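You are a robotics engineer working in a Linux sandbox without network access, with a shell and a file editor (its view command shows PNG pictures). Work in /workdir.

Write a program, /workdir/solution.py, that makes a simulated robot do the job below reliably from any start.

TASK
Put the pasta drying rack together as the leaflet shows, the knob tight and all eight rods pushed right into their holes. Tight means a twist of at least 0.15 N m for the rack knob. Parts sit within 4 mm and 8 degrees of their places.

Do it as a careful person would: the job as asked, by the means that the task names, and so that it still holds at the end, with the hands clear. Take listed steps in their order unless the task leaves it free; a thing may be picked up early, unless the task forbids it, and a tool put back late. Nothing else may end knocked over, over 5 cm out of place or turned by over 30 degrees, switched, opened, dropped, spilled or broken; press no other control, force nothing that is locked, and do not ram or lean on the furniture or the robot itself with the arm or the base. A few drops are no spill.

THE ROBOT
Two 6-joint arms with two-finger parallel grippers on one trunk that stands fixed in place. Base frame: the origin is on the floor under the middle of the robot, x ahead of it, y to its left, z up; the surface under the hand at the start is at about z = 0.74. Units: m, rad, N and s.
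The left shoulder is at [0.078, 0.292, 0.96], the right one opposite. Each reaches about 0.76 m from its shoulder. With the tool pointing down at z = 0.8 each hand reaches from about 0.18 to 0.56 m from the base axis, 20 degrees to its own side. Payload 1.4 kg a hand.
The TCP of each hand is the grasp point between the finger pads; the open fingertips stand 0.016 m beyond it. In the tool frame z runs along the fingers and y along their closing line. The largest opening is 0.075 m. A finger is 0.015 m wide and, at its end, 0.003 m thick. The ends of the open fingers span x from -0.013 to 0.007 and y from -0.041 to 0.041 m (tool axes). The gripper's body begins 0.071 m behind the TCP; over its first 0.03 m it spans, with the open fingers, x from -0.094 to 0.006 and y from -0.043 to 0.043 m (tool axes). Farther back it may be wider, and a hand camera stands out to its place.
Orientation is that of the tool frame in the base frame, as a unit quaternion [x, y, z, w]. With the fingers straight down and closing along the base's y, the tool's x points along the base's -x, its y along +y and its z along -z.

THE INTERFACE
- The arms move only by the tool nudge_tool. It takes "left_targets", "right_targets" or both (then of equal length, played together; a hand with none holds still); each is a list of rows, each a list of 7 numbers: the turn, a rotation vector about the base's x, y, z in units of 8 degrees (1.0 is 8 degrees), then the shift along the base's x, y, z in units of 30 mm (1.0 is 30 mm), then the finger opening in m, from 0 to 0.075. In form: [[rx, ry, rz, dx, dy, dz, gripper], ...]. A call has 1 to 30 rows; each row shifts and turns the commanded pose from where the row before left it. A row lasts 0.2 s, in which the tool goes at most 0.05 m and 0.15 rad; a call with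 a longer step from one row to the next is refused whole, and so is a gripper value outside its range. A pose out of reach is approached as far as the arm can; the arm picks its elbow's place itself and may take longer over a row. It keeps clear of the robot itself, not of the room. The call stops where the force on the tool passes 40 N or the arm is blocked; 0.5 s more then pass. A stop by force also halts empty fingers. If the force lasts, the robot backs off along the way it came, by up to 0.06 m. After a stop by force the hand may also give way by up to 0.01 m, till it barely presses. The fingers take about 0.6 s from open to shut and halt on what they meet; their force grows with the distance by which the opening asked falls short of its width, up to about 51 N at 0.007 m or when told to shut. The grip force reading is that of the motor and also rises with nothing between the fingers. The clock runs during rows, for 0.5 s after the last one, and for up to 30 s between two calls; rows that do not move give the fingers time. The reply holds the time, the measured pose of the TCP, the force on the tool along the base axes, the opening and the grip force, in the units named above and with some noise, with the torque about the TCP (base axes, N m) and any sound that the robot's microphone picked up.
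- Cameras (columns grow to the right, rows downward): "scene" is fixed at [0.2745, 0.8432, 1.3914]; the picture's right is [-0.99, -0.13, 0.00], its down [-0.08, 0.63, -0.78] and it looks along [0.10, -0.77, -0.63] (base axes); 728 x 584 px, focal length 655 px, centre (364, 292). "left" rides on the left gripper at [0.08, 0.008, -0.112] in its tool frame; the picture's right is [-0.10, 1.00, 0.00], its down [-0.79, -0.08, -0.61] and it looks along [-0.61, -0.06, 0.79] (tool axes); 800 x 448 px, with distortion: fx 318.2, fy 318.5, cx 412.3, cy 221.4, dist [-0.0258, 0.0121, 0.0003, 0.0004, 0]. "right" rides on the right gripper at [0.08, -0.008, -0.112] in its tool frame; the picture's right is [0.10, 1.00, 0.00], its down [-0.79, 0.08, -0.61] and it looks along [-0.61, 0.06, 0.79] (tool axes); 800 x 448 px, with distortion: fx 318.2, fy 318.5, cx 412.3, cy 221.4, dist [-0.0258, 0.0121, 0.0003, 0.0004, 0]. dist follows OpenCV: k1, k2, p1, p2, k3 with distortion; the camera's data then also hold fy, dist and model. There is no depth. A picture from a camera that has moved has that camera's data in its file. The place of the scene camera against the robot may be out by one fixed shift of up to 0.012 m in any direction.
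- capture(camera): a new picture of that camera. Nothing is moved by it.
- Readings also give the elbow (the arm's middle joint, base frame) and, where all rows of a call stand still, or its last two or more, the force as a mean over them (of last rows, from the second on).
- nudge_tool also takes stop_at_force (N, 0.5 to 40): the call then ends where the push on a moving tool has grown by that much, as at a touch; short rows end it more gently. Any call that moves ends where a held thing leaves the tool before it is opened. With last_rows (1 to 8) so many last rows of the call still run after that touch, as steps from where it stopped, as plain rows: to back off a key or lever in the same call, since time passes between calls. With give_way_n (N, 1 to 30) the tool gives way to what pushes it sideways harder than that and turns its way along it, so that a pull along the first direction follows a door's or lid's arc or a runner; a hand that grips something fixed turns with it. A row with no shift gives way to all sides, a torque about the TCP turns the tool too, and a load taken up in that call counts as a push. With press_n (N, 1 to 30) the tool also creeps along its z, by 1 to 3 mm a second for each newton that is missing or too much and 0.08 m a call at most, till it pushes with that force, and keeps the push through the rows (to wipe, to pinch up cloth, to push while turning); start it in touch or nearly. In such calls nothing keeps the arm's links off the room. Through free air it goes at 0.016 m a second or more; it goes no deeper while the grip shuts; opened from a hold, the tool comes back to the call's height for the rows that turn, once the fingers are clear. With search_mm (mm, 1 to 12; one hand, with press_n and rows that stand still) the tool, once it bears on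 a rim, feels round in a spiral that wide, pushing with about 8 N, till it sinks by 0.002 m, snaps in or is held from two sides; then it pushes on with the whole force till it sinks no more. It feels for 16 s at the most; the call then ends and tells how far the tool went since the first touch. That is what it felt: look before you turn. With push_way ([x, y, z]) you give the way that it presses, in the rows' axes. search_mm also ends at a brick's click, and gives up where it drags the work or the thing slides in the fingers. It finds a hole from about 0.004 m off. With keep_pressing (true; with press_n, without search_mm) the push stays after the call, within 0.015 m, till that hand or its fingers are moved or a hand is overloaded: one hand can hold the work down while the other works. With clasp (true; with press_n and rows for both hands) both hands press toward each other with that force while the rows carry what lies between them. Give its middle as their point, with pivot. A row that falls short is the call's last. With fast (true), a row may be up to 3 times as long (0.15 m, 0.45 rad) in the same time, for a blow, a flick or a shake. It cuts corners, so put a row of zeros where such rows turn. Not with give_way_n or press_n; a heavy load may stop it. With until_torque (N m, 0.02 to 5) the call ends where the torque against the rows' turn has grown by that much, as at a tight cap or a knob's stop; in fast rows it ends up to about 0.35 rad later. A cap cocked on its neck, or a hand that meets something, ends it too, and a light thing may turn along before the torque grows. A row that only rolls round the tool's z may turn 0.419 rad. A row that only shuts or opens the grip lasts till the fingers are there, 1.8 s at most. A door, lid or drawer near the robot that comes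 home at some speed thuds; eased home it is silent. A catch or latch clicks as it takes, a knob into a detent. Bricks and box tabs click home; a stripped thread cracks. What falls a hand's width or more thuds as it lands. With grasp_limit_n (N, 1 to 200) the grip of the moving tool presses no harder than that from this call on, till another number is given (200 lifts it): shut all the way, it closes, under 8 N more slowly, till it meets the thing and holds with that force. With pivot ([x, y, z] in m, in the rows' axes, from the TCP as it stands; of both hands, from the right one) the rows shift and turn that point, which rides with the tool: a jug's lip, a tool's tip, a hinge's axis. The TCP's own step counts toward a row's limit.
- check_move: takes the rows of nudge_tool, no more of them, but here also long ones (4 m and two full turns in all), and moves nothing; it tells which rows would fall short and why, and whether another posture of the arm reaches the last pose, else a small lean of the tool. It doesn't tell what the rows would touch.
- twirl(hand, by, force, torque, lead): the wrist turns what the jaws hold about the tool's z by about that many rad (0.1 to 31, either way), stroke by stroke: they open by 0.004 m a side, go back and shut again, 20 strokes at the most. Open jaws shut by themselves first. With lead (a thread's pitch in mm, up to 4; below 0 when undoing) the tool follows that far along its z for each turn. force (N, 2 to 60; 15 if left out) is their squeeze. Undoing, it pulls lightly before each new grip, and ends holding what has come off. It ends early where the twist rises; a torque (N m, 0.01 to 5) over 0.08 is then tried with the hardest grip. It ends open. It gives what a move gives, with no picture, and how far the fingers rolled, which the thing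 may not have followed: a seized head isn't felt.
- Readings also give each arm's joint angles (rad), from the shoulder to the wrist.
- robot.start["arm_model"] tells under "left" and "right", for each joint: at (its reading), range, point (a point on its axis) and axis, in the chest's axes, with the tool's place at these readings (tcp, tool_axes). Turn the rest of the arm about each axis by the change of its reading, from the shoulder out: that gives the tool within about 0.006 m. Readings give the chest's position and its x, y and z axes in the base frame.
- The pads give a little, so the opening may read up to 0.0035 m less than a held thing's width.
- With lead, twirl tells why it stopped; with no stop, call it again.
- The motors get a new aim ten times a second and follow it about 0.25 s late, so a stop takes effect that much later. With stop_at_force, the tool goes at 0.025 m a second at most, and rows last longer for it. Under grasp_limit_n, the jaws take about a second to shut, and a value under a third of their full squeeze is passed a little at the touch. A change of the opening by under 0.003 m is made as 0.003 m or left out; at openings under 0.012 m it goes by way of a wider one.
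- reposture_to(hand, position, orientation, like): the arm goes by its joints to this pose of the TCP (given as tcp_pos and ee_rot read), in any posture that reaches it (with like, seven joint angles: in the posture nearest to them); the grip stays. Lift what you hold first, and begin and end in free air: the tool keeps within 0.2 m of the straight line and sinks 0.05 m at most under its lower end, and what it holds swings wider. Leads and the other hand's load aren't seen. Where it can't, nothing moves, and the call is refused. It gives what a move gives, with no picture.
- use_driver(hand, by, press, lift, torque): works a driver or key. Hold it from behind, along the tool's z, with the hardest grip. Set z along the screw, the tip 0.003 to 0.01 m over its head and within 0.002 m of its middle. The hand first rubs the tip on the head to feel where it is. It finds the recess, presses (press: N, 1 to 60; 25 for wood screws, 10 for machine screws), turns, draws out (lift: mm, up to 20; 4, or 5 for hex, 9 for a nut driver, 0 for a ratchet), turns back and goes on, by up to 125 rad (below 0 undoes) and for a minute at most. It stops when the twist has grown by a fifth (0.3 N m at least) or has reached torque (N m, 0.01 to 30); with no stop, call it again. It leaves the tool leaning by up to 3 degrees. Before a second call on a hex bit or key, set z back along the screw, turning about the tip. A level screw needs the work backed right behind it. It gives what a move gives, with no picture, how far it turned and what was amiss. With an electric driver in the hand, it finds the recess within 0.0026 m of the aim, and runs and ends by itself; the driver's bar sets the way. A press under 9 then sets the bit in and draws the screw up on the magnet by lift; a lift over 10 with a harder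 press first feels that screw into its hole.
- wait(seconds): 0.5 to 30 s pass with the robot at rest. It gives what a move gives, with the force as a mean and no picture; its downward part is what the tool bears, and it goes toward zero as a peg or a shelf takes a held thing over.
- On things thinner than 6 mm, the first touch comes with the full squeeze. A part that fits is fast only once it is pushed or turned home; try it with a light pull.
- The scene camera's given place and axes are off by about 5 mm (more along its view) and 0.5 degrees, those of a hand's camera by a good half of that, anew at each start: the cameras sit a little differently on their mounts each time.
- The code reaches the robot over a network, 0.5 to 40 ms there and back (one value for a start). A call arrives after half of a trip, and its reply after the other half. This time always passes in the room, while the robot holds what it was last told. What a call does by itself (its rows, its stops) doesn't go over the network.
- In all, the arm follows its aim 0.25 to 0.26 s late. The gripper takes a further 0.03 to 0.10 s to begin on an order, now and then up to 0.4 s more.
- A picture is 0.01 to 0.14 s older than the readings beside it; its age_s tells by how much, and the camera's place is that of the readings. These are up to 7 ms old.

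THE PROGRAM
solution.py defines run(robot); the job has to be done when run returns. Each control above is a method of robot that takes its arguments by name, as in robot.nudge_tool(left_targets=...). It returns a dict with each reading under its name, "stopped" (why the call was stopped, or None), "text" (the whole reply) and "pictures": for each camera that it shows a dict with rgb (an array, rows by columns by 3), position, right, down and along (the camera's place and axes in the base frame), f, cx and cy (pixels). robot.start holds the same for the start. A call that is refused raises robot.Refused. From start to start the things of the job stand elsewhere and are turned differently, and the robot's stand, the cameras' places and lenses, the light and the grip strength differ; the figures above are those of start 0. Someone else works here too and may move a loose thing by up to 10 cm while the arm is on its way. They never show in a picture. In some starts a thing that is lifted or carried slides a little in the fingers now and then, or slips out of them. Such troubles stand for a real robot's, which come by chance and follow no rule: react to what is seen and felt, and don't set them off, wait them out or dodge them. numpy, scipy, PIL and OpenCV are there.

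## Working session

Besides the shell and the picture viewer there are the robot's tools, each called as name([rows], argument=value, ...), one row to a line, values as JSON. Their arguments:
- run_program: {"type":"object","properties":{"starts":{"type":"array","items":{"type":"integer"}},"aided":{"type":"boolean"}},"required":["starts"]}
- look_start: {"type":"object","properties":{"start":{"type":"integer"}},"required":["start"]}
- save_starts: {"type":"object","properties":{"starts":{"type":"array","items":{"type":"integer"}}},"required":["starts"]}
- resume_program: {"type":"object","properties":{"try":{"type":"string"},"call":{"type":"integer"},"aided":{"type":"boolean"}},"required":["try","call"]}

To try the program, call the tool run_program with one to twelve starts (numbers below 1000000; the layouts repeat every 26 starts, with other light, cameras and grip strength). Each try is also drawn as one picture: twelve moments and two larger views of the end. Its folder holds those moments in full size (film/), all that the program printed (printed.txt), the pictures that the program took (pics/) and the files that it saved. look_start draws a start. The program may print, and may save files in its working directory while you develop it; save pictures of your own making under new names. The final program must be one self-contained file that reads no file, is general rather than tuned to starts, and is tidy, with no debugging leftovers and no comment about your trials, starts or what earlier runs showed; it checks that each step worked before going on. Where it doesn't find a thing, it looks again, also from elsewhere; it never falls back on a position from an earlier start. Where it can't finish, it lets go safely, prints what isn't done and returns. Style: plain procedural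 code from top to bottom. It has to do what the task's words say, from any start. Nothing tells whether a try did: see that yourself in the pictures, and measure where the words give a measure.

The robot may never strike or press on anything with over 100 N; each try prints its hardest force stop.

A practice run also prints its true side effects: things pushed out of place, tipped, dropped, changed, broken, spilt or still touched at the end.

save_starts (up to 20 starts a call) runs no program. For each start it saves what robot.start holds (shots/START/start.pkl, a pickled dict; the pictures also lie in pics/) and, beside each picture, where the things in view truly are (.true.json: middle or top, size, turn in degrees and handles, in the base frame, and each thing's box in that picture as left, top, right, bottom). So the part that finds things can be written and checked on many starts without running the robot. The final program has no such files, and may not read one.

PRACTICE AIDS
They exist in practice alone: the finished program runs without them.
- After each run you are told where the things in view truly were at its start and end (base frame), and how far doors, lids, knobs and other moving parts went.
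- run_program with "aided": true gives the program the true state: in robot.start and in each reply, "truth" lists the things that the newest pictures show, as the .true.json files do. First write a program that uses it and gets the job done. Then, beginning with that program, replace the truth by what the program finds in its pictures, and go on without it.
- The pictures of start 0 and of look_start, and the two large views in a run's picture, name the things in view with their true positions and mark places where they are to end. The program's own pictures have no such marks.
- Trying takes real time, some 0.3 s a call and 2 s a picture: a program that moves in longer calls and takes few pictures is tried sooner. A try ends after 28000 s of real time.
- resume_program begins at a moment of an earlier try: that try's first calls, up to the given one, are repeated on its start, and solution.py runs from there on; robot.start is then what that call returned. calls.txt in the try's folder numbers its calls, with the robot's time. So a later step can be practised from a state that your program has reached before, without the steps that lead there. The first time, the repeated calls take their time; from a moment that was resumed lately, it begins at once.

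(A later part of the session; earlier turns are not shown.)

```bash
cd /workdir; cat src/vision.py src/belief.py
```

```text
# ---------------------------------------------------------------- pictures

def project(pic, X):
    """Pixels of points given in the camera's frame."""
    k1, k2, p1, p2, k3 = pic.get("dist", np.zeros(5))
    z = np.maximum(X[..., 2], 0.01)
    x, y = X[..., 0] / z, X[..., 1] / z
    r2 = np.minimum(x * x + y * y, 4.0)
    k = 1 + r2 * (k1 + r2 * (k2 + r2 * k3))
    return np.stack([pic["cx"] + pic["f"] * (x * k + 2 * p1 * x * y + p2 * (r2 + 2 * x * x)),
                     pic["cy"] + pic.get("fy", pic["f"]) * (y * k + p1 * (r2 + 2 * y * y) + 2 * p2 * x * y)], -1)


def stated_pose(pic):
    u, _, v = np.linalg.svd(np.array([pic["right"], pic["down"], pic["along"]]).T)
    return pose(pic["position"], u @ v)


def in_frame(pic, P, uv, border=5):
    h, w = pic["rgb"].shape[:2]
    return (P[..., 2] > 0.03) & (uv[..., 0] > border) & (uv[..., 0] < w - 1 - border) & (uv[..., 1] > border) & (uv[..., 1] < h - 1 - border)


def lookup(image, uv):
    return cv2.remap(image, uv.astype(np.float32), None, cv2.INTER_LINEAR, borderMode=cv2.BORDER_REPLICATE)


def ramp(x, zero, one):
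    return np.clip((x - zero) / (one - zero), 0, 1)


def tints(rgb):
    """Per pixel: red against blue, green against both, and lightness, all as logarithms."""
    L = np.log(cv2.GaussianBlur(rgb.astype(np.float32), (0, 0), 0.8) + 4)
    return np.dstack([L[..., 0] - L[..., 2], L[..., 1] - (L[..., 0] + L[..., 2]) / 2, L.mean(2)])


def colour_maps(tint):
    """How much each pixel looks like each material, from its tint relative to the table's.

    The loose maps also take in what lies in shade, in glare or in the light thrown back by a coloured neighbour."""
    u, v, light = tint[..., 0], tint[..., 1], tint[..., 2]
    warm = ramp(u, 0.25, 0.45) * ramp(v, -0.22, -0.12) * ramp(v, 0.3, 0.2)
    pale = ramp(u, 0.04, 0.12) * ramp(u, 0.48, 0.38) * ramp(np.abs(v), 0.12, 0.06)
    maps = {"red": ramp(v, -0.15, -0.3) * ramp(u, 0.4, 0.6),
            "green": ramp(v, 0.18, 0.35) * ramp(u, 0.5, 0.3),
            "wood": warm * ramp(v, -0.01, 0.035) * ramp(light, -1.1, -0.6),
            "brown": warm * ramp(v, 0.06, 0.02) * ramp(light, 0.2, -0.2),
            "white": pale * ramp(light, -0.5, -0.2),
            "table": ramp(np.abs(u), 0.14, 0.07) * ramp(np.abs(v), 0.1, 0.05) * ramp(np.abs(light), 0.9, 0.6),
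            "loose red": ramp(v, -0.07, -0.18) * ramp(u, 0.25, 0.45),
            "loose green": ramp(v, 0.08, 0.18) * ramp(u, 0.45, 0.28),
            "loose wood": warm * ramp(v, -0.01, 0.035) * ramp(light, -2.3, -1.7),
            "loose brown": ramp(u, 0.2, 0.4) * ramp(v, -0.16, -0.08) * ramp(v, 0.22, 0.14) * ramp(light, 0.15, -0.25),
            "loose white": pale * ramp(light, -0.7, -0.3)}
    return {name: m.astype(np.float32) for name, m in maps.items()}


def outline(shape, eye):
    """The edge samples that face an eye in the shape's frame: point, tangent, way out, and whether on the silhouette."""
    E = shape["edges"]
    sight = eye - E[:, :3]
    sight /= np.linalg.norm(sight, axis=1, keepdims=True)
    facing = np.column_stack([(sight * E[:, 6:9]).sum(1), (sight * E[:, 9:12]).sum(1)])
    keep = facing.max(1) > 0.12
    X, tangent, out, rim = E[keep, :3], E[keep, 3:6], (E[:, 6:9] + E[:, 9:12])[keep], facing[keep].min(1) < 0.06
    r, z, nr, nz = shape["lathe"].T
    c = (r + nz / nr * (z - eye[2])) / (np.hypot(eye[0], eye[1]) + 1e-9)
    ok = np.abs(c) < 0.95
    for s in (-1, 1) if ok.any() else ():
        a = np.arctan2(eye[1], eye[0]) + s * np.arccos(c[ok])
        P = np.column_stack([r[ok] * np.cos(a), r[ok] * np.sin(a), z[ok]])
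        normal = np.column_stack([nr[ok] * np.cos(a), nr[ok] * np.sin(a), nz[ok]])
        along = np.cross(normal, eye - P)
        X, out, rim = np.vstack([X, P]), np.vstack([out, normal]), np.concatenate([rim, np.ones(len(P), bool)])
        tangent = np.vstack([tangent, along / np.linalg.norm(along, axis=1, keepdims=True)])
    return X, tangent, out, rim


def behind_solids(P, solids, grow):
    """Which points are hidden by convex bodies, all in the camera's frame."""
    slope = solids[:, :, :3] @ P.T
    t = (grow - solids[:, :, 3:]) / np.where(np.abs(slope) < 1e-9, 1e-9, slope)
    enter = np.where(slope <= -1e-9, t, 0).max(1)
    leave = np.where(slope > -1e-9, t, 1).min(1)
    return (np.maximum(enter, 0) < np.minimum(leave, 1)).any(0)


def behind_balls(P, balls):
    reach = np.linalg.norm(P, axis=1) + 1e-9
    along = balls[:, :3] @ P.T / reach
    aside = (balls[:, :3] ** 2).sum(1)[:, None] - along ** 2
    return ((aside < balls[:, 3:] ** 2) & (along > 0.01) & (along < reach)).any(0)


def edge_samples(pic, shape, T, solids, balls):
    """The visible edge samples of a shape whose pose in the camera's frame is T."""
    X, tangent, out, rim = outline(shape, inv(T)[:3, 3])
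    P = apply(T, X)
    uv = project(pic, P)
    along = project(pic, P + 1e-3 * tangent @ T[:3, :3].T) - uv
    size = np.linalg.norm(along, axis=1) + 1e-9
    keep = in_frame(pic, P, uv) & (size * P[:, 2] > 2e-4 * pic["f"])
    keep[keep] = ~behind_solids(P[keep], shape["solids"] @ inv(T), -2e-4)
    keep[keep] = ~(behind_solids(P[keep], solids, 0.001) | behind_balls(P[keep], balls))
    normal = np.column_stack([along[:, 1], -along[:, 0]]) / size[:, None]
    outward = ((project(pic, P + 1e-3 * out @ T[:3, :3].T) - uv) * normal).sum(1)
    normal[outward < 0] *= -1
    return {"X": X[keep], "uv": uv[keep], "normal": normal[keep], "rim": rim[keep], "weight": np.minimum(1, 0.7 * size[keep])}


def find_edges(pic, colour, S, reach):
    """Adds to each sample the four likeliest edges along its normal: their offsets and merits."""
    count = len(S["uv"])
    k = np.arange(-reach - 4, reach + 4.1, 0.5)
    along = np.column_stack([-S["normal"][:, 1], S["normal"][:, 0]])
    at = S["uv"][:, None, None] + k[:, None] * S["normal"][:, None, None] + np.arange(-2, 3)[:, None, None] * along[:, None, None]
    at = at.reshape(count * 5, len(k), 2).astype(np.float32)
    profile = cv2.remap(pic["smooth"], at, None, cv2.INTER_CUBIC, borderMode=cv2.BORDER_REPLICATE).reshape(count, 5, -1, 3).mean(1)
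    likeness = lookup(pic["maps"]["loose " + colour], at).reshape(count, 5, -1).mean(1)
    slope = np.pad(np.linalg.norm(profile[:, 2:] - profile[:, :-2], axis=2), ((0, 0), (1, 1)))
    mid, before, after = slope[:, 8:-8], slope[:, 7:-9], slope[:, 9:-7]
    inside, outside = np.maximum(likeness[:, 3:-13], likeness[:, 5:-11]), likeness[:, 14:-2]
    as_rim = (0.05 + 0.95 * inside) * (1 - 0.5 * outside)
    as_crease = 0.05 + 0.55 * np.minimum(1, 2 * np.minimum(inside, outside) + 0.5 * np.maximum(inside, outside))
    merit = ((mid > before) & (mid >= after)) * mid ** 2 / (mid ** 2 + 25) * np.where(S["rim"][:, None], as_rim, as_crease)
    offset = k[8:-8] + 0.25 * (after - before) / np.maximum(2 * mid - before - after, 1e-6) + 0.15 * S["rim"][:, None]
    best = np.argsort(-merit, 1)[:, :4]
    S["offset"], S["merit"] = np.take_along_axis(offset, best, 1), np.take_along_axis(merit, best, 1)


def edge_rows(pic, S, T):
    """How far each sample lies along its normal under the pose T, and how that changes with a twist of the shape."""
    P = apply(T, S["X"])
    uv = project(pic, P)
    g = np.column_stack([((project(pic, P + 1e-5 * T[:3, i]) - uv) * S["normal"]).sum(1) for i in range(3)]) / 1e-5
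    return ((uv - S["uv"]) * S["normal"]).sum(1), np.hstack([g, np.cross(S["X"], g)])


def match_edges(S, now, spread):
    """For each sample, the way to its edge and the trust in that."""
    gap = S["offset"] - now[:, None]
    w = S["merit"] * np.exp(-0.5 * (gap / np.reshape(spread, (-1, 1))) ** 2)
    total = w.sum(1)
    return (w * gap).sum(1) / np.maximum(total, 1e-9), np.minimum(total, 1) * total / (total + 0.05)


# ---------------------------------------------------------------- what is known: one Kalman filter for arms, cameras and parts

STIFFNESS = np.array([80.0, 80.0, 80.0, 10.0, 10.0, 10.0])
OFFSET, FLEX, PLAY, BACKLASH, SLACK, TRIM, STAND, MOUNT = (slice(0, 6), slice(6, 12), slice(12, 18), slice(18, 24),
                                                           slice(24, 30), slice(30, 33), slice(33, 39), slice(39, 45))
SLACK_SIZE = np.array([0.8, 0.5, 0.5, 1.1, 1.1, 1.1]) * 1e-3
ARM_ERRORS = 1e-3 * np.concatenate([np.zeros(6), [0, 0.8, 0.5, 7, 7, 0], [0, 0, 0, 1, 2, 0], [-2.5, -0.4, -0.1, -0.1, -0.6, -0.5], np.zeros(21)])
ARM_DOUBT = 1e-3 * np.concatenate([[15, 15, 15, 55, 50, 50], [0.5, 0.7, 1, 5, 6, 3], [0, 0, 0, 1.5, 1.5, 1], [1.2, 0.4, 0.3, 0.5, 0.5, 0.5],
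                                   1e3 * SLACK_SIZE, [5, 5, 5], [2.5, 2.5, 2.5, 12, 12, 5], [2.5, 2.5, 4.5, 6, 6, 6]])
LINK_CENTRES = np.array([[0, 1, 0, 0, 0, 0], [0, 0.5, 0.5, 0, 0, 0], [0, 0, 0.5, 0.5, 0, 0], [0, 0, 0, 0.3, 0.7, 0], [0, 0, 0, 0, 1, 0], [0, 0, 0, 0, 1, 0]])
LINK_WEIGHTS = np.triu(np.tile(9.81 * np.array([0, 1.24, 0.85, 0.46, 0.35, 0.55]), (6, 1)))
NAMES = ["scene"] + list(SHAPES)
SLOT = {hand: slice(45 * i, 45 * i + 45) for i, hand in enumerate(SIDE)}
SLOT.update({name: slice(90 + 6 * i, 96 + 6 * i) for i, name in enumerate(NAMES)})
SIZE = 90 + 6 * len(NAMES)

ARMS = {}
THINGS = {}
WORLD = {}


def moved(T, twist):
    return T @ pose(twist[:3], turn(twist[3:]))


def skew(v):
    return np.array([[0, -v[2], v[1]], [v[2], 0, -v[0]], [-v[1], v[0], 0]])


def adjoint(T):
    A = np.zeros((6, 6))
    A[:3, :3] = A[3:, 3:] = T[:3, :3]
    A[:3, 3:] = skew(T[:3, 3]) @ T[:3, :3]
    return A


def arm_doubt(hand):
    """The covariance of an arm's error figures; its trim about cancels what the others do to the fingertips over the table."""
    T = pose([0.38, 0.2 * SIDE[hand], 0.85], tool_axes(-0.3 * SIDE[hand], 0))
    A = np.eye(45)
    A[TRIM, OFFSET] = -jacobian(hand, solve_arm(hand, T)[0])[:3]
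    A[TRIM, STAND][:, 3:] = skew(T[:3, 3] - arm_base(hand))
    return A @ np.diag(ARM_DOUBT ** 2) @ A.T


def error_terms(hand, q):
    """The matrix that turns an arm's error figures into the difference between true and read joint angles.

    The trim is a fixed shift of the TCP that the joints make up, which takes much of them where the elbow is nearly straight."""
    points, axes, T = chain(hand, q)
    centres = LINK_CENTRES @ points + np.array([0, 0, 0, 0, 0.03, 0.09])[:, None] * T[..., None, :3, 2]
    torque = cross(LINK_WEIGHTS @ centres - LINK_WEIGHTS.sum(1)[:, None] * points, axes)[..., 2] + ARMS[hand]["load"]
    J = np.concatenate([cross(axes, T[..., None, :3, 3] - points), axes], -1)
    one = np.ones_like(torque)
    terms = [np.eye(6) * d[..., None] for d in (one, torque - [0, 9, 4.2, 0, 0, 0], np.tanh(torque / 0.06), one * ARMS[hand]["way"], one)]
    return np.concatenate(terms + [np.linalg.solve(J @ J.swapaxes(-1, -2) + 1e-4 * np.eye(6), J[..., :3])], -1)


def true_joints(hand, q=None):
    q = ARMS[hand]["q"] if q is None else q
    return q + error_terms(hand, q) @ ARMS[hand]["errors"][:33]


def readings_for(hand, true):
    """The joint readings that go with true joint angles."""
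    q = true = np.asarray(true)
    for _ in range(25):
        miss = true - true_joints(hand, q)
        q = np.maximum(q + miss, [-9, -9, STRAIGHT + 0.25, -9, -9, -9])
        if np.abs(miss).max() < 2e-4:
            break
    return q


def stand_pose(hand):
    return moved(pose(arm_base(hand)), ARMS[hand]["errors"][STAND]) @ pose(-arm_base(hand))


def tool_state(hand):
    """The true pose of the tool, and its twist in the base frame for each figure of the filter."""
    q, stand = ARMS[hand]["q"], stand_pose(hand)
    terms = error_terms(hand, q)
    points, axes, T = chain(hand, q + terms @ ARMS[hand]["errors"][:33])
    J = np.zeros((6, SIZE))
    J[:, SLOT[hand]][:, :33] = adjoint(stand) @ np.vstack([cross(points, axes).T, axes.T]) @ terms
    J[:, SLOT[hand]][:, STAND] = adjoint(pose(arm_base(hand)))
    return stand @ T, J


def tool_pose(hand):
    return stand_pose(hand) @ forward(hand, true_joints(hand))


def joints_for(hand, T):
    """The true joint angles for poses of the tool, and the room left to the limits of these and of their readings."""
    true, room = solve_arm(hand, inv(stand_pose(hand)) @ T)
    inward = np.maximum(0.0, rz(-SIDE[hand] * true[..., 0])[..., 0] @ -ARMS[hand]["errors"][TRIM]) / 0.129
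    read_bend = np.maximum(0.3, 1.24 * np.sqrt(inward))
    spare = true[..., 2] - STRAIGHT - read_bend - inward / read_bend
    room = np.array(np.minimum(np.where(room < 0, room, limit_room(true)), 0.04 + np.minimum(spare, 0.25 * spare)))
    close = (room > 0) & (limit_room(true) < 0.35)
    room[close] = np.minimum(room[close], limit_room(2 * true[close] - true_joints(hand, true[close])))
    return true, room


def state(name):
    """The pose of a hand or a thing, and its twist in the base frame for each figure of the filter."""
    if name in SIDE:
        return tool_state(name)
    thing = THINGS[name]
    T, J = state(thing["parent"]) if thing["parent"] else (np.eye(4), np.zeros((6, SIZE)))
    T = T @ thing["T"]
    J[:, SLOT[name]] += adjoint(T)
    return T, J


def where(name):
    if name in SIDE:
        return tool_pose(name)
    parent = THINGS[name]["parent"]
    return where(parent) @ THINGS[name]["T"] if parent else THINGS[name]["T"].copy()


def mount_pose(hand):
    return moved(ARMS[hand]["mount"], ARMS[hand]["errors"][MOUNT])


def camera_state(pic):
    if pic["camera"] == "scene":
        return state("scene")
    hand = pic["camera"]
    T, J = tool_state(hand)
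    T = T @ mount_pose(hand)
    J[:, SLOT[hand]][:, MOUNT] += adjoint(T)
    return T, J


def known():
    return [name for name in SHAPES if name in THINGS]


def missing():
    return [name for name in SHAPES if name not in THINGS]


def carrier(name):
    """The hand that carries a thing, or None."""
    while name and name not in SIDE:
        name = THINGS[name]["parent"]
    return name


def loosen(name, doubt, frame=None):
    """Adds doubt about a thing's pose: three shifts and three turns in a frame, or about its middle along the base's axes."""
    T = where(name)
    A = adjoint(inv(T) @ (pose(T[:3, 3]) if frame is None else frame))
    WORLD["P"][SLOT[name], SLOT[name]] += A @ np.diag(np.square(doubt)) @ A.T


def put(name, T, doubt, parent=None):
    """Starts afresh on a thing, at the pose T in its parent's frame."""
    THINGS[name] = {"T": T.copy(), "parent": parent}
    WORLD["P"][SLOT[name], :] = WORLD["P"][:, SLOT[name]] = 0
    loosen(name, doubt)


def hand_over(name, parent):
    """From now on the thing moves with another parent; what is known about it is kept."""
    T, J = state(name)
    base, K = state(parent) if parent else (np.eye(4), 0)
    A, P = adjoint(inv(T)) @ (J - K), WORLD["P"]
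    rows = A @ P
    P[SLOT[name], :], P[:, SLOT[name]] = rows, rows.T
    P[SLOT[name], SLOT[name]] = rows @ A.T
    THINGS[name] = {"T": inv(base) @ T, "parent": parent}


def relabel(name, T):
    """Gives a part the pose T, in which it looks the same as before."""
    S = inv(where(name)) @ T
    A, P = adjoint(inv(S)), WORLD["P"]
    THINGS[name]["T"] = THINGS[name]["T"] @ S
    P[SLOT[name], :] = A @ P[SLOT[name], :]
    P[:, SLOT[name]] = P[:, SLOT[name]] @ A.T


def forget(name):
    """A part is no longer where it was, and neither is anything that sat on it."""
    for child in [child for child in known() if THINGS[child]["parent"] == name]:
        forget(child)
    del THINGS[name]
    WORLD["rack"] = [part for part in WORLD["rack"] if part != name]
    WORLD["holes"] = {hole: rod for hole, rod in WORLD["holes"].items() if rod != name}
    WORLD["home"] = WORLD["home"] & set(WORLD["holes"])
    WORLD["tight"] = WORLD["tight"] and name != KNOB


def snapshot():
    return {hand: ARMS[hand]["errors"] for hand in SIDE}, {name: thing["T"] for name, thing in THINGS.items()}


def restore(saved, change=np.zeros(SIZE)):
    for hand, errors in saved[0].items():
        ARMS[hand]["errors"] = errors + change[SLOT[hand]]
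    for name, T in saved[1].items():
        THINGS[name]["T"] = moved(T, change[SLOT[name]])


def note_joints(hand, q):
    """Takes in new joint readings; the part of the arm's error that follows no rule fades as the joints move."""
    arm, P = ARMS[hand], WORLD["P"]
    step = q - arm["q"]
    arm["way"] = np.clip(arm["way"] + step / 0.003, -1, 1)
    arm["q"] = q
    keep = np.exp(-np.abs(step).sum() / 1.2)
    index = np.arange(SIZE)[SLOT[hand]][SLACK]
    arm["errors"] = arm["errors"].copy()
    arm["errors"][SLACK] *= keep
    P[index, :] *= keep
    P[:, index] *= keep
    P[index, index] += (1 - keep ** 2) * SLACK_SIZE ** 2


def develop(pic, camera):
    """Adds the smoothed picture and its colour maps; colours are judged against the table's, as this camera sees it."""
    pic = dict(pic, camera=camera)
    tint = tints(pic["rgb"])
    C = camera_state(pic)[0]
    grid = np.array([(x, y, TABLE) for x in np.arange(0.38, 0.64, 0.01) for y in np.arange(-0.5, 0.5, 0.01)])
    P = apply(inv(C), grid)
    uv = project(pic, P)
    seen = in_frame(pic, P, uv)
    solids, balls = screens(pic, C, [])
    seen[seen] = ~(behind_solids(P[seen], solids, 0.004) | behind_balls(P[seen], balls))
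    if seen.sum() > 150:
        values = lookup(tint, uv[seen][None])[0]
        values = values[values[:, 0] < np.percentile(values[:, 0], 30) + 0.05]
        WORLD["table tint"].setdefault(camera, []).append(np.median(values, 0))
    known = WORLD["table tint"].get(camera, [np.array([-0.2, 0.0, 4.5])])
    pic["smooth"] = cv2.GaussianBlur(pic["rgb"].astype(np.float32), (0, 0), 0.6)
    pic["maps"] = colour_maps(tint - np.median(known, 0))
    return pic


def screens(pic, C, names):
    """The convex bodies and balls, in the camera's frame, that can hide things: the robot and the named parts."""
    solids, balls = [TRUNK_SOLID[None] @ C], []
    for hand in SIDE:
        solids.append(gripper_solids(round(ARMS[hand]["width"], 3)) @ inv(tool_pose(hand)) @ C)
        if hand != pic["camera"]:
            centres, radii = arm_balls(hand, [true_joints(hand)], 0.0)
            balls.append(np.column_stack([apply(inv(C), centres[0]), radii + 0.012 * (pic["camera"] == "scene")])[FINGER_BALLS:])
    solids += [SHAPES[name]["solids"] @ inv(where(name)) @ C for name in names]
    return np.vstack(solids), np.vstack(balls)


def view_of(pic, names):
    """The visible edge samples of the named things, as they are believed to lie."""
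    C = camera_state(pic)[0]
    solids, balls = screens(pic, C, [])
    poses = {name: inv(C) @ where(name) for name in THINGS if name in SHAPES}
    bodies = {name: SHAPES[name]["solids"] @ inv(T) for name, T in poses.items()}
    found = {}
    for name in names:
        sight = unit(poses[name][:3, 3])
        near = [bodies[n] for n, T in poses.items() if n != name and np.linalg.norm(np.cross(T[:3, 3], sight)) < 0.28]
        S = edge_samples(pic, SHAPES[name], poses[name], np.vstack([solids] + near), balls)
        if S["weight"].sum() > 5:
            found[name] = S
    return found


def relative_state(pic, names):
    """The things' poses in the camera's frame, and their own twists for each figure of the filter."""
    C, K = camera_state(pic)
    states = [state(name) for name in names]
    return [inv(C) @ T for T, _ in states], np.vstack([adjoint(inv(T)) @ (J - K) for T, J in states])


def picture_doubt(pic, name, T):
    """What one picture cannot tell of a thing's pose T in the camera's frame, however many edges it shows."""
    sight = T[:3, 3] @ T[:3, :3] * (0.03 if carrier(name) == pic["camera"] else 0.012 if name == KNOB else 0.004)
    return block_diag(np.eye(3) * (7e-4 * max(T[2, 3], 0.15)) ** 2 + np.outer(sight, sight), np.eye(3) * 0.002 ** 2)


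def fit_picture(pic, names):
    """Bends the belief until the named things' edges lie on the picture's.

    Returns how well each thing agrees (0 to 1) and the covariance that would follow."""
    saved, P = snapshot(), WORLD["P"]
    change, shrink = np.zeros(SIZE), 1.0
    names = list(view_of(pic, names))
    if not names:
        return {}, P
    count = len(names)
    poses, A = relative_state(pic, names)
    floor = block_diag(*[picture_doubt(pic, name, T) for name, T in zip(names, poses)])
    first = A @ P @ A.T
    own = np.zeros(6 * count)
    for _ in range(9):
        views = view_of(pic, names)
        poses, A = relative_state(pic, names)
        prior = A @ P @ A.T + floor
        start = A @ change + own
        twist = own.copy()
        widest = 0.0
        for i, name in enumerate(names):
            if name in views:
                S, k = views[name], slice(6 * i, 6 * i + 6)
                J = edge_rows(pic, S, poses[i])[1]
                S["spread"] = np.clip(shrink * np.minimum(1.5 * np.sqrt(np.abs(((J @ first[k, k]) * J).sum(1))) + 1, 24), 0.8, None)
                widest = max(widest, S["spread"].max())
                find_edges(pic, SHAPES[name]["colour"], S, int(2 * S["spread"].max() + 2))
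        for _ in range(3):
            H, pull = np.zeros((6 * count, 6 * count)), np.zeros(6 * count)
            for i, name in enumerate(names):
                if name in views:
                    S, k = views[name], slice(6 * i, 6 * i + 6)
                    now, S["J"] = edge_rows(pic, S, moved(poses[i], twist[k]))
                    gap, S["trust"] = match_edges(S, now, S["spread"])
                    w = S["trust"] * S["weight"] / S["spread"] ** 2 * np.where(S["rim"], 1, np.minimum(1, 2 / S["spread"]))
                    H[k, k], pull[k] = S["J"].T @ (S["J"] * w[:, None]), S["J"].T @ (w * gap)
            gain = np.linalg.inv(np.eye(6 * count) + H @ prior)
            force = gain @ (pull + H @ (start + twist - own))
            twist = prior @ force - start + own
        change, own = P @ A.T @ force, floor @ force
        restore(saved, change)
        if widest < 0.81:
            break
        shrink *= 0.6
    AP = A @ P
    after = P - AP.T @ gain @ H @ AP
    return {name: agreement(S) for name, S in views.items()}, (after + after.T) / 2


def agreement(S):
    """The share of a thing's edges that were found, with an eye on the direction in which the fewest were."""
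    found = np.minimum(1, S["trust"] / np.where(S["rim"], 0.45, 0.3))
    weight = S["weight"] * np.where(S["rim"], 1, 0.5)
    n = S["normal"]
    spare = 1.5 * np.eye(2)
    least = eigh(n.T @ (n * (weight * found)[:, None]) + 0.7 * spare, n.T @ (n * weight[:, None]) + spare, eigvals_only=True)[0]
    return float(np.sqrt(max(least, 0) * (weight @ found) / weight.sum()))


def measure(pic, names, need=0.62):
    """Updates the belief from the things that the picture agrees with, and returns each one's agreement.

    One that does not agree at first is tried again by itself, once the others have set the camera right."""
    saved, scores = snapshot(), {}
    while names:
        now, P = fit_picture(pic, names)
        scores.update(now)
        names = [name for name in now if now[name] >= need]
        if len(names) == len(now):
            WORLD["P"] = P
            break
        restore(saved)
    for name in [name for name in scores if names and name not in names]:
        saved = snapshot()
        now, P = fit_picture(pic, [name])
        scores[name] = now.get(name, 0.0)
        if scores[name] >= need:
            WORLD["P"] = P
        else:
            restore(saved)
    return scores


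def take_in(A, miss, doubt):
    """Updates the belief from a plain measurement: A times the filter's figures lies off by miss."""
    P = WORLD["P"]
    gain = np.linalg.solve(A @ P @ A.T + np.diag(np.square(doubt)), A @ P).T
    restore(snapshot(), gain @ miss)
    P = P - gain @ A @ P
    WORLD["P"] = (P + P.T) / 2


def aim_camera(pic, names):
    """Turns a hand camera's believed pose until the named parts lie on patches of their colours."""
    C, J = camera_state(pic)
    A = adjoint(inv(C)) @ J
    spread, centre = A @ WORLD["P"] @ A.T, np.zeros(6)
    solids, balls = screens(pic, C, [])
    points = {}
    for name in names:
        P = apply(inv(C) @ where(name), SHAPES[name]["balls"][:, :3])
        P = P[in_frame(pic, P, project(pic, P), -30) & ~behind_solids(P, solids, 0.004) & ~behind_balls(P, balls)]
        if len(P):
            points[name] = P
    if len(points) < 2:
        return
    inverse, chance = np.linalg.inv(spread), np.random.default_rng(0)
    for blur, count in ((5, 4000), (3, 1500), (2, 1000), (1.5, 1000)):
        twists = chance.multivariate_normal(centre, spread, count)
        turns = Rotation.from_rotvec(twists[:, 3:]).as_matrix()
        soft = {colour: cv2.GaussianBlur(pic["maps"][colour], (0, 0), blur) for colour in {SHAPES[n]["colour"] for n in points}}
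        merit = -0.03 * ((twists @ inverse) * twists).sum(1)
        for name, P in points.items():
            P = (P - twists[:, None, :3]) @ turns
            uv = project(pic, P)
            merit += np.where(in_frame(pic, P, uv, 0), lookup(soft[SHAPES[name]["colour"]], uv), 0.3).mean(1)
        best = twists[np.argsort(-merit)[:30]]
        centre, spread = best[:8].mean(0), np.cov(best.T) + 0.05 * spread
    take_in(A[3:], centre[3:] + np.cross(unit(np.vstack(list(points.values())).mean(0)), centre[:3]) / 0.5, [0.012, 0.012, 0.03])


def doubt_between(name, other, point):
    """The covariance, in the base's axes, of where a point and the turn of one thing lie against another."""
    J = state(name)[1] - (state(other)[1] if other else 0)
    A = adjoint(pose(-np.asarray(point))) @ J
    return A @ WORLD["P"] @ A.T


# ---------------------------------------------------------------- the robot's body

TRUNK_BOXES = [(pose([0.05, 0, 0.83]), np.array([0.125, 0.44, 0.032])), (pose([-0.03, 0, 1.3]), np.array([0.04, 0.04, 0.5])),
               (pose([0.06, 0.3, 0.92]), np.array([0.05, 0.055, 0.08])), (pose([0.06, -0.3, 0.92]), np.array([0.05, 0.055, 0.08]))]
TRUNK_SOLID = solid([(x, y, z) for x in (-0.075, 0.18) for y in (-0.445, 0.445) for z in (0.79, 0.862)])
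FINGER = np.array([(-0.002, 0.002, 0.013, 0.003), (0.003, 0.002, 0.012, 0.003), (0.002, 0.003, 0.003, 0.004), (-0.01, 0.003, 0.002, 0.004),
                   (0.001, 0.005, -0.012, 0.006), (-0.018, 0.005, -0.012, 0.006), (-0.002, 0.009, -0.032, 0.01), (-0.028, 0.009, -0.032, 0.01),
                   (-0.007, 0.015, -0.057, 0.015), (-0.033, 0.015, -0.057, 0.015), (-0.058, 0.015, -0.06, 0.015)])
FINGER_BALLS, NO_BALLS = 2 * len(FINGER), np.zeros((0, 4))
PALM = np.array([(x, y, -0.085, 0.019) for x in (-0.011, -0.044, -0.077) for y in (-0.027, 0, 0.027)]
                + [(-0.044, 0, -0.125, 0.036), (-0.044, 0, -0.166, 0.038), (0.0, 0, -0.125, 0.011), (0.02, 0, -0.122, 0.011),
                   (0.04, 0, -0.12, 0.011), (0.06, 0, -0.118, 0.011), (0.082, 0, -0.115, 0.023)])


def hand_balls(width):
    return np.vstack([FINGER * [1, s, 1, 1] + [0, s * width / 2, 0, 0] for s in (-1, 1)] + [PALM])


def arm_balls(hand, Q, width, extra=NO_BALLS):
    """Balls that cover the arm, and extra ones in the tool frame, for each row of joint angles: centres and radii."""
    local = np.vstack([hand_balls(width), extra])
    points, axes, T = chain(hand, Q)
    bulge, (shoulder, elbow, wrist, knuckle) = SIDE[hand] * axes[:, 4], points[:, 1:5].swapaxes(0, 1)
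    links = [knuckle + 0.055 * bulge, (wrist + knuckle) / 2 + 0.04 * bulge, wrist]
    links += [elbow + (wrist - elbow) * f for f in (0.8, 0.6, 0.4, 0.2, 0)] + [shoulder + (elbow - shoulder) * f for f in (0.8, 0.6, 0.4)]
    centres = np.concatenate([local[:, :3] @ T[:, :3, :3].swapaxes(1, 2) + T[:, None, :3, 3], np.stack(links, 1)], 1)
    radii = np.concatenate([local[:, 3], [0.038, 0.036, 0.042, 0.04, 0.042, 0.045, 0.055, 0.055, 0.048, 0.04, 0.038]])
    return apply(stand_pose(hand), centres), radii
```

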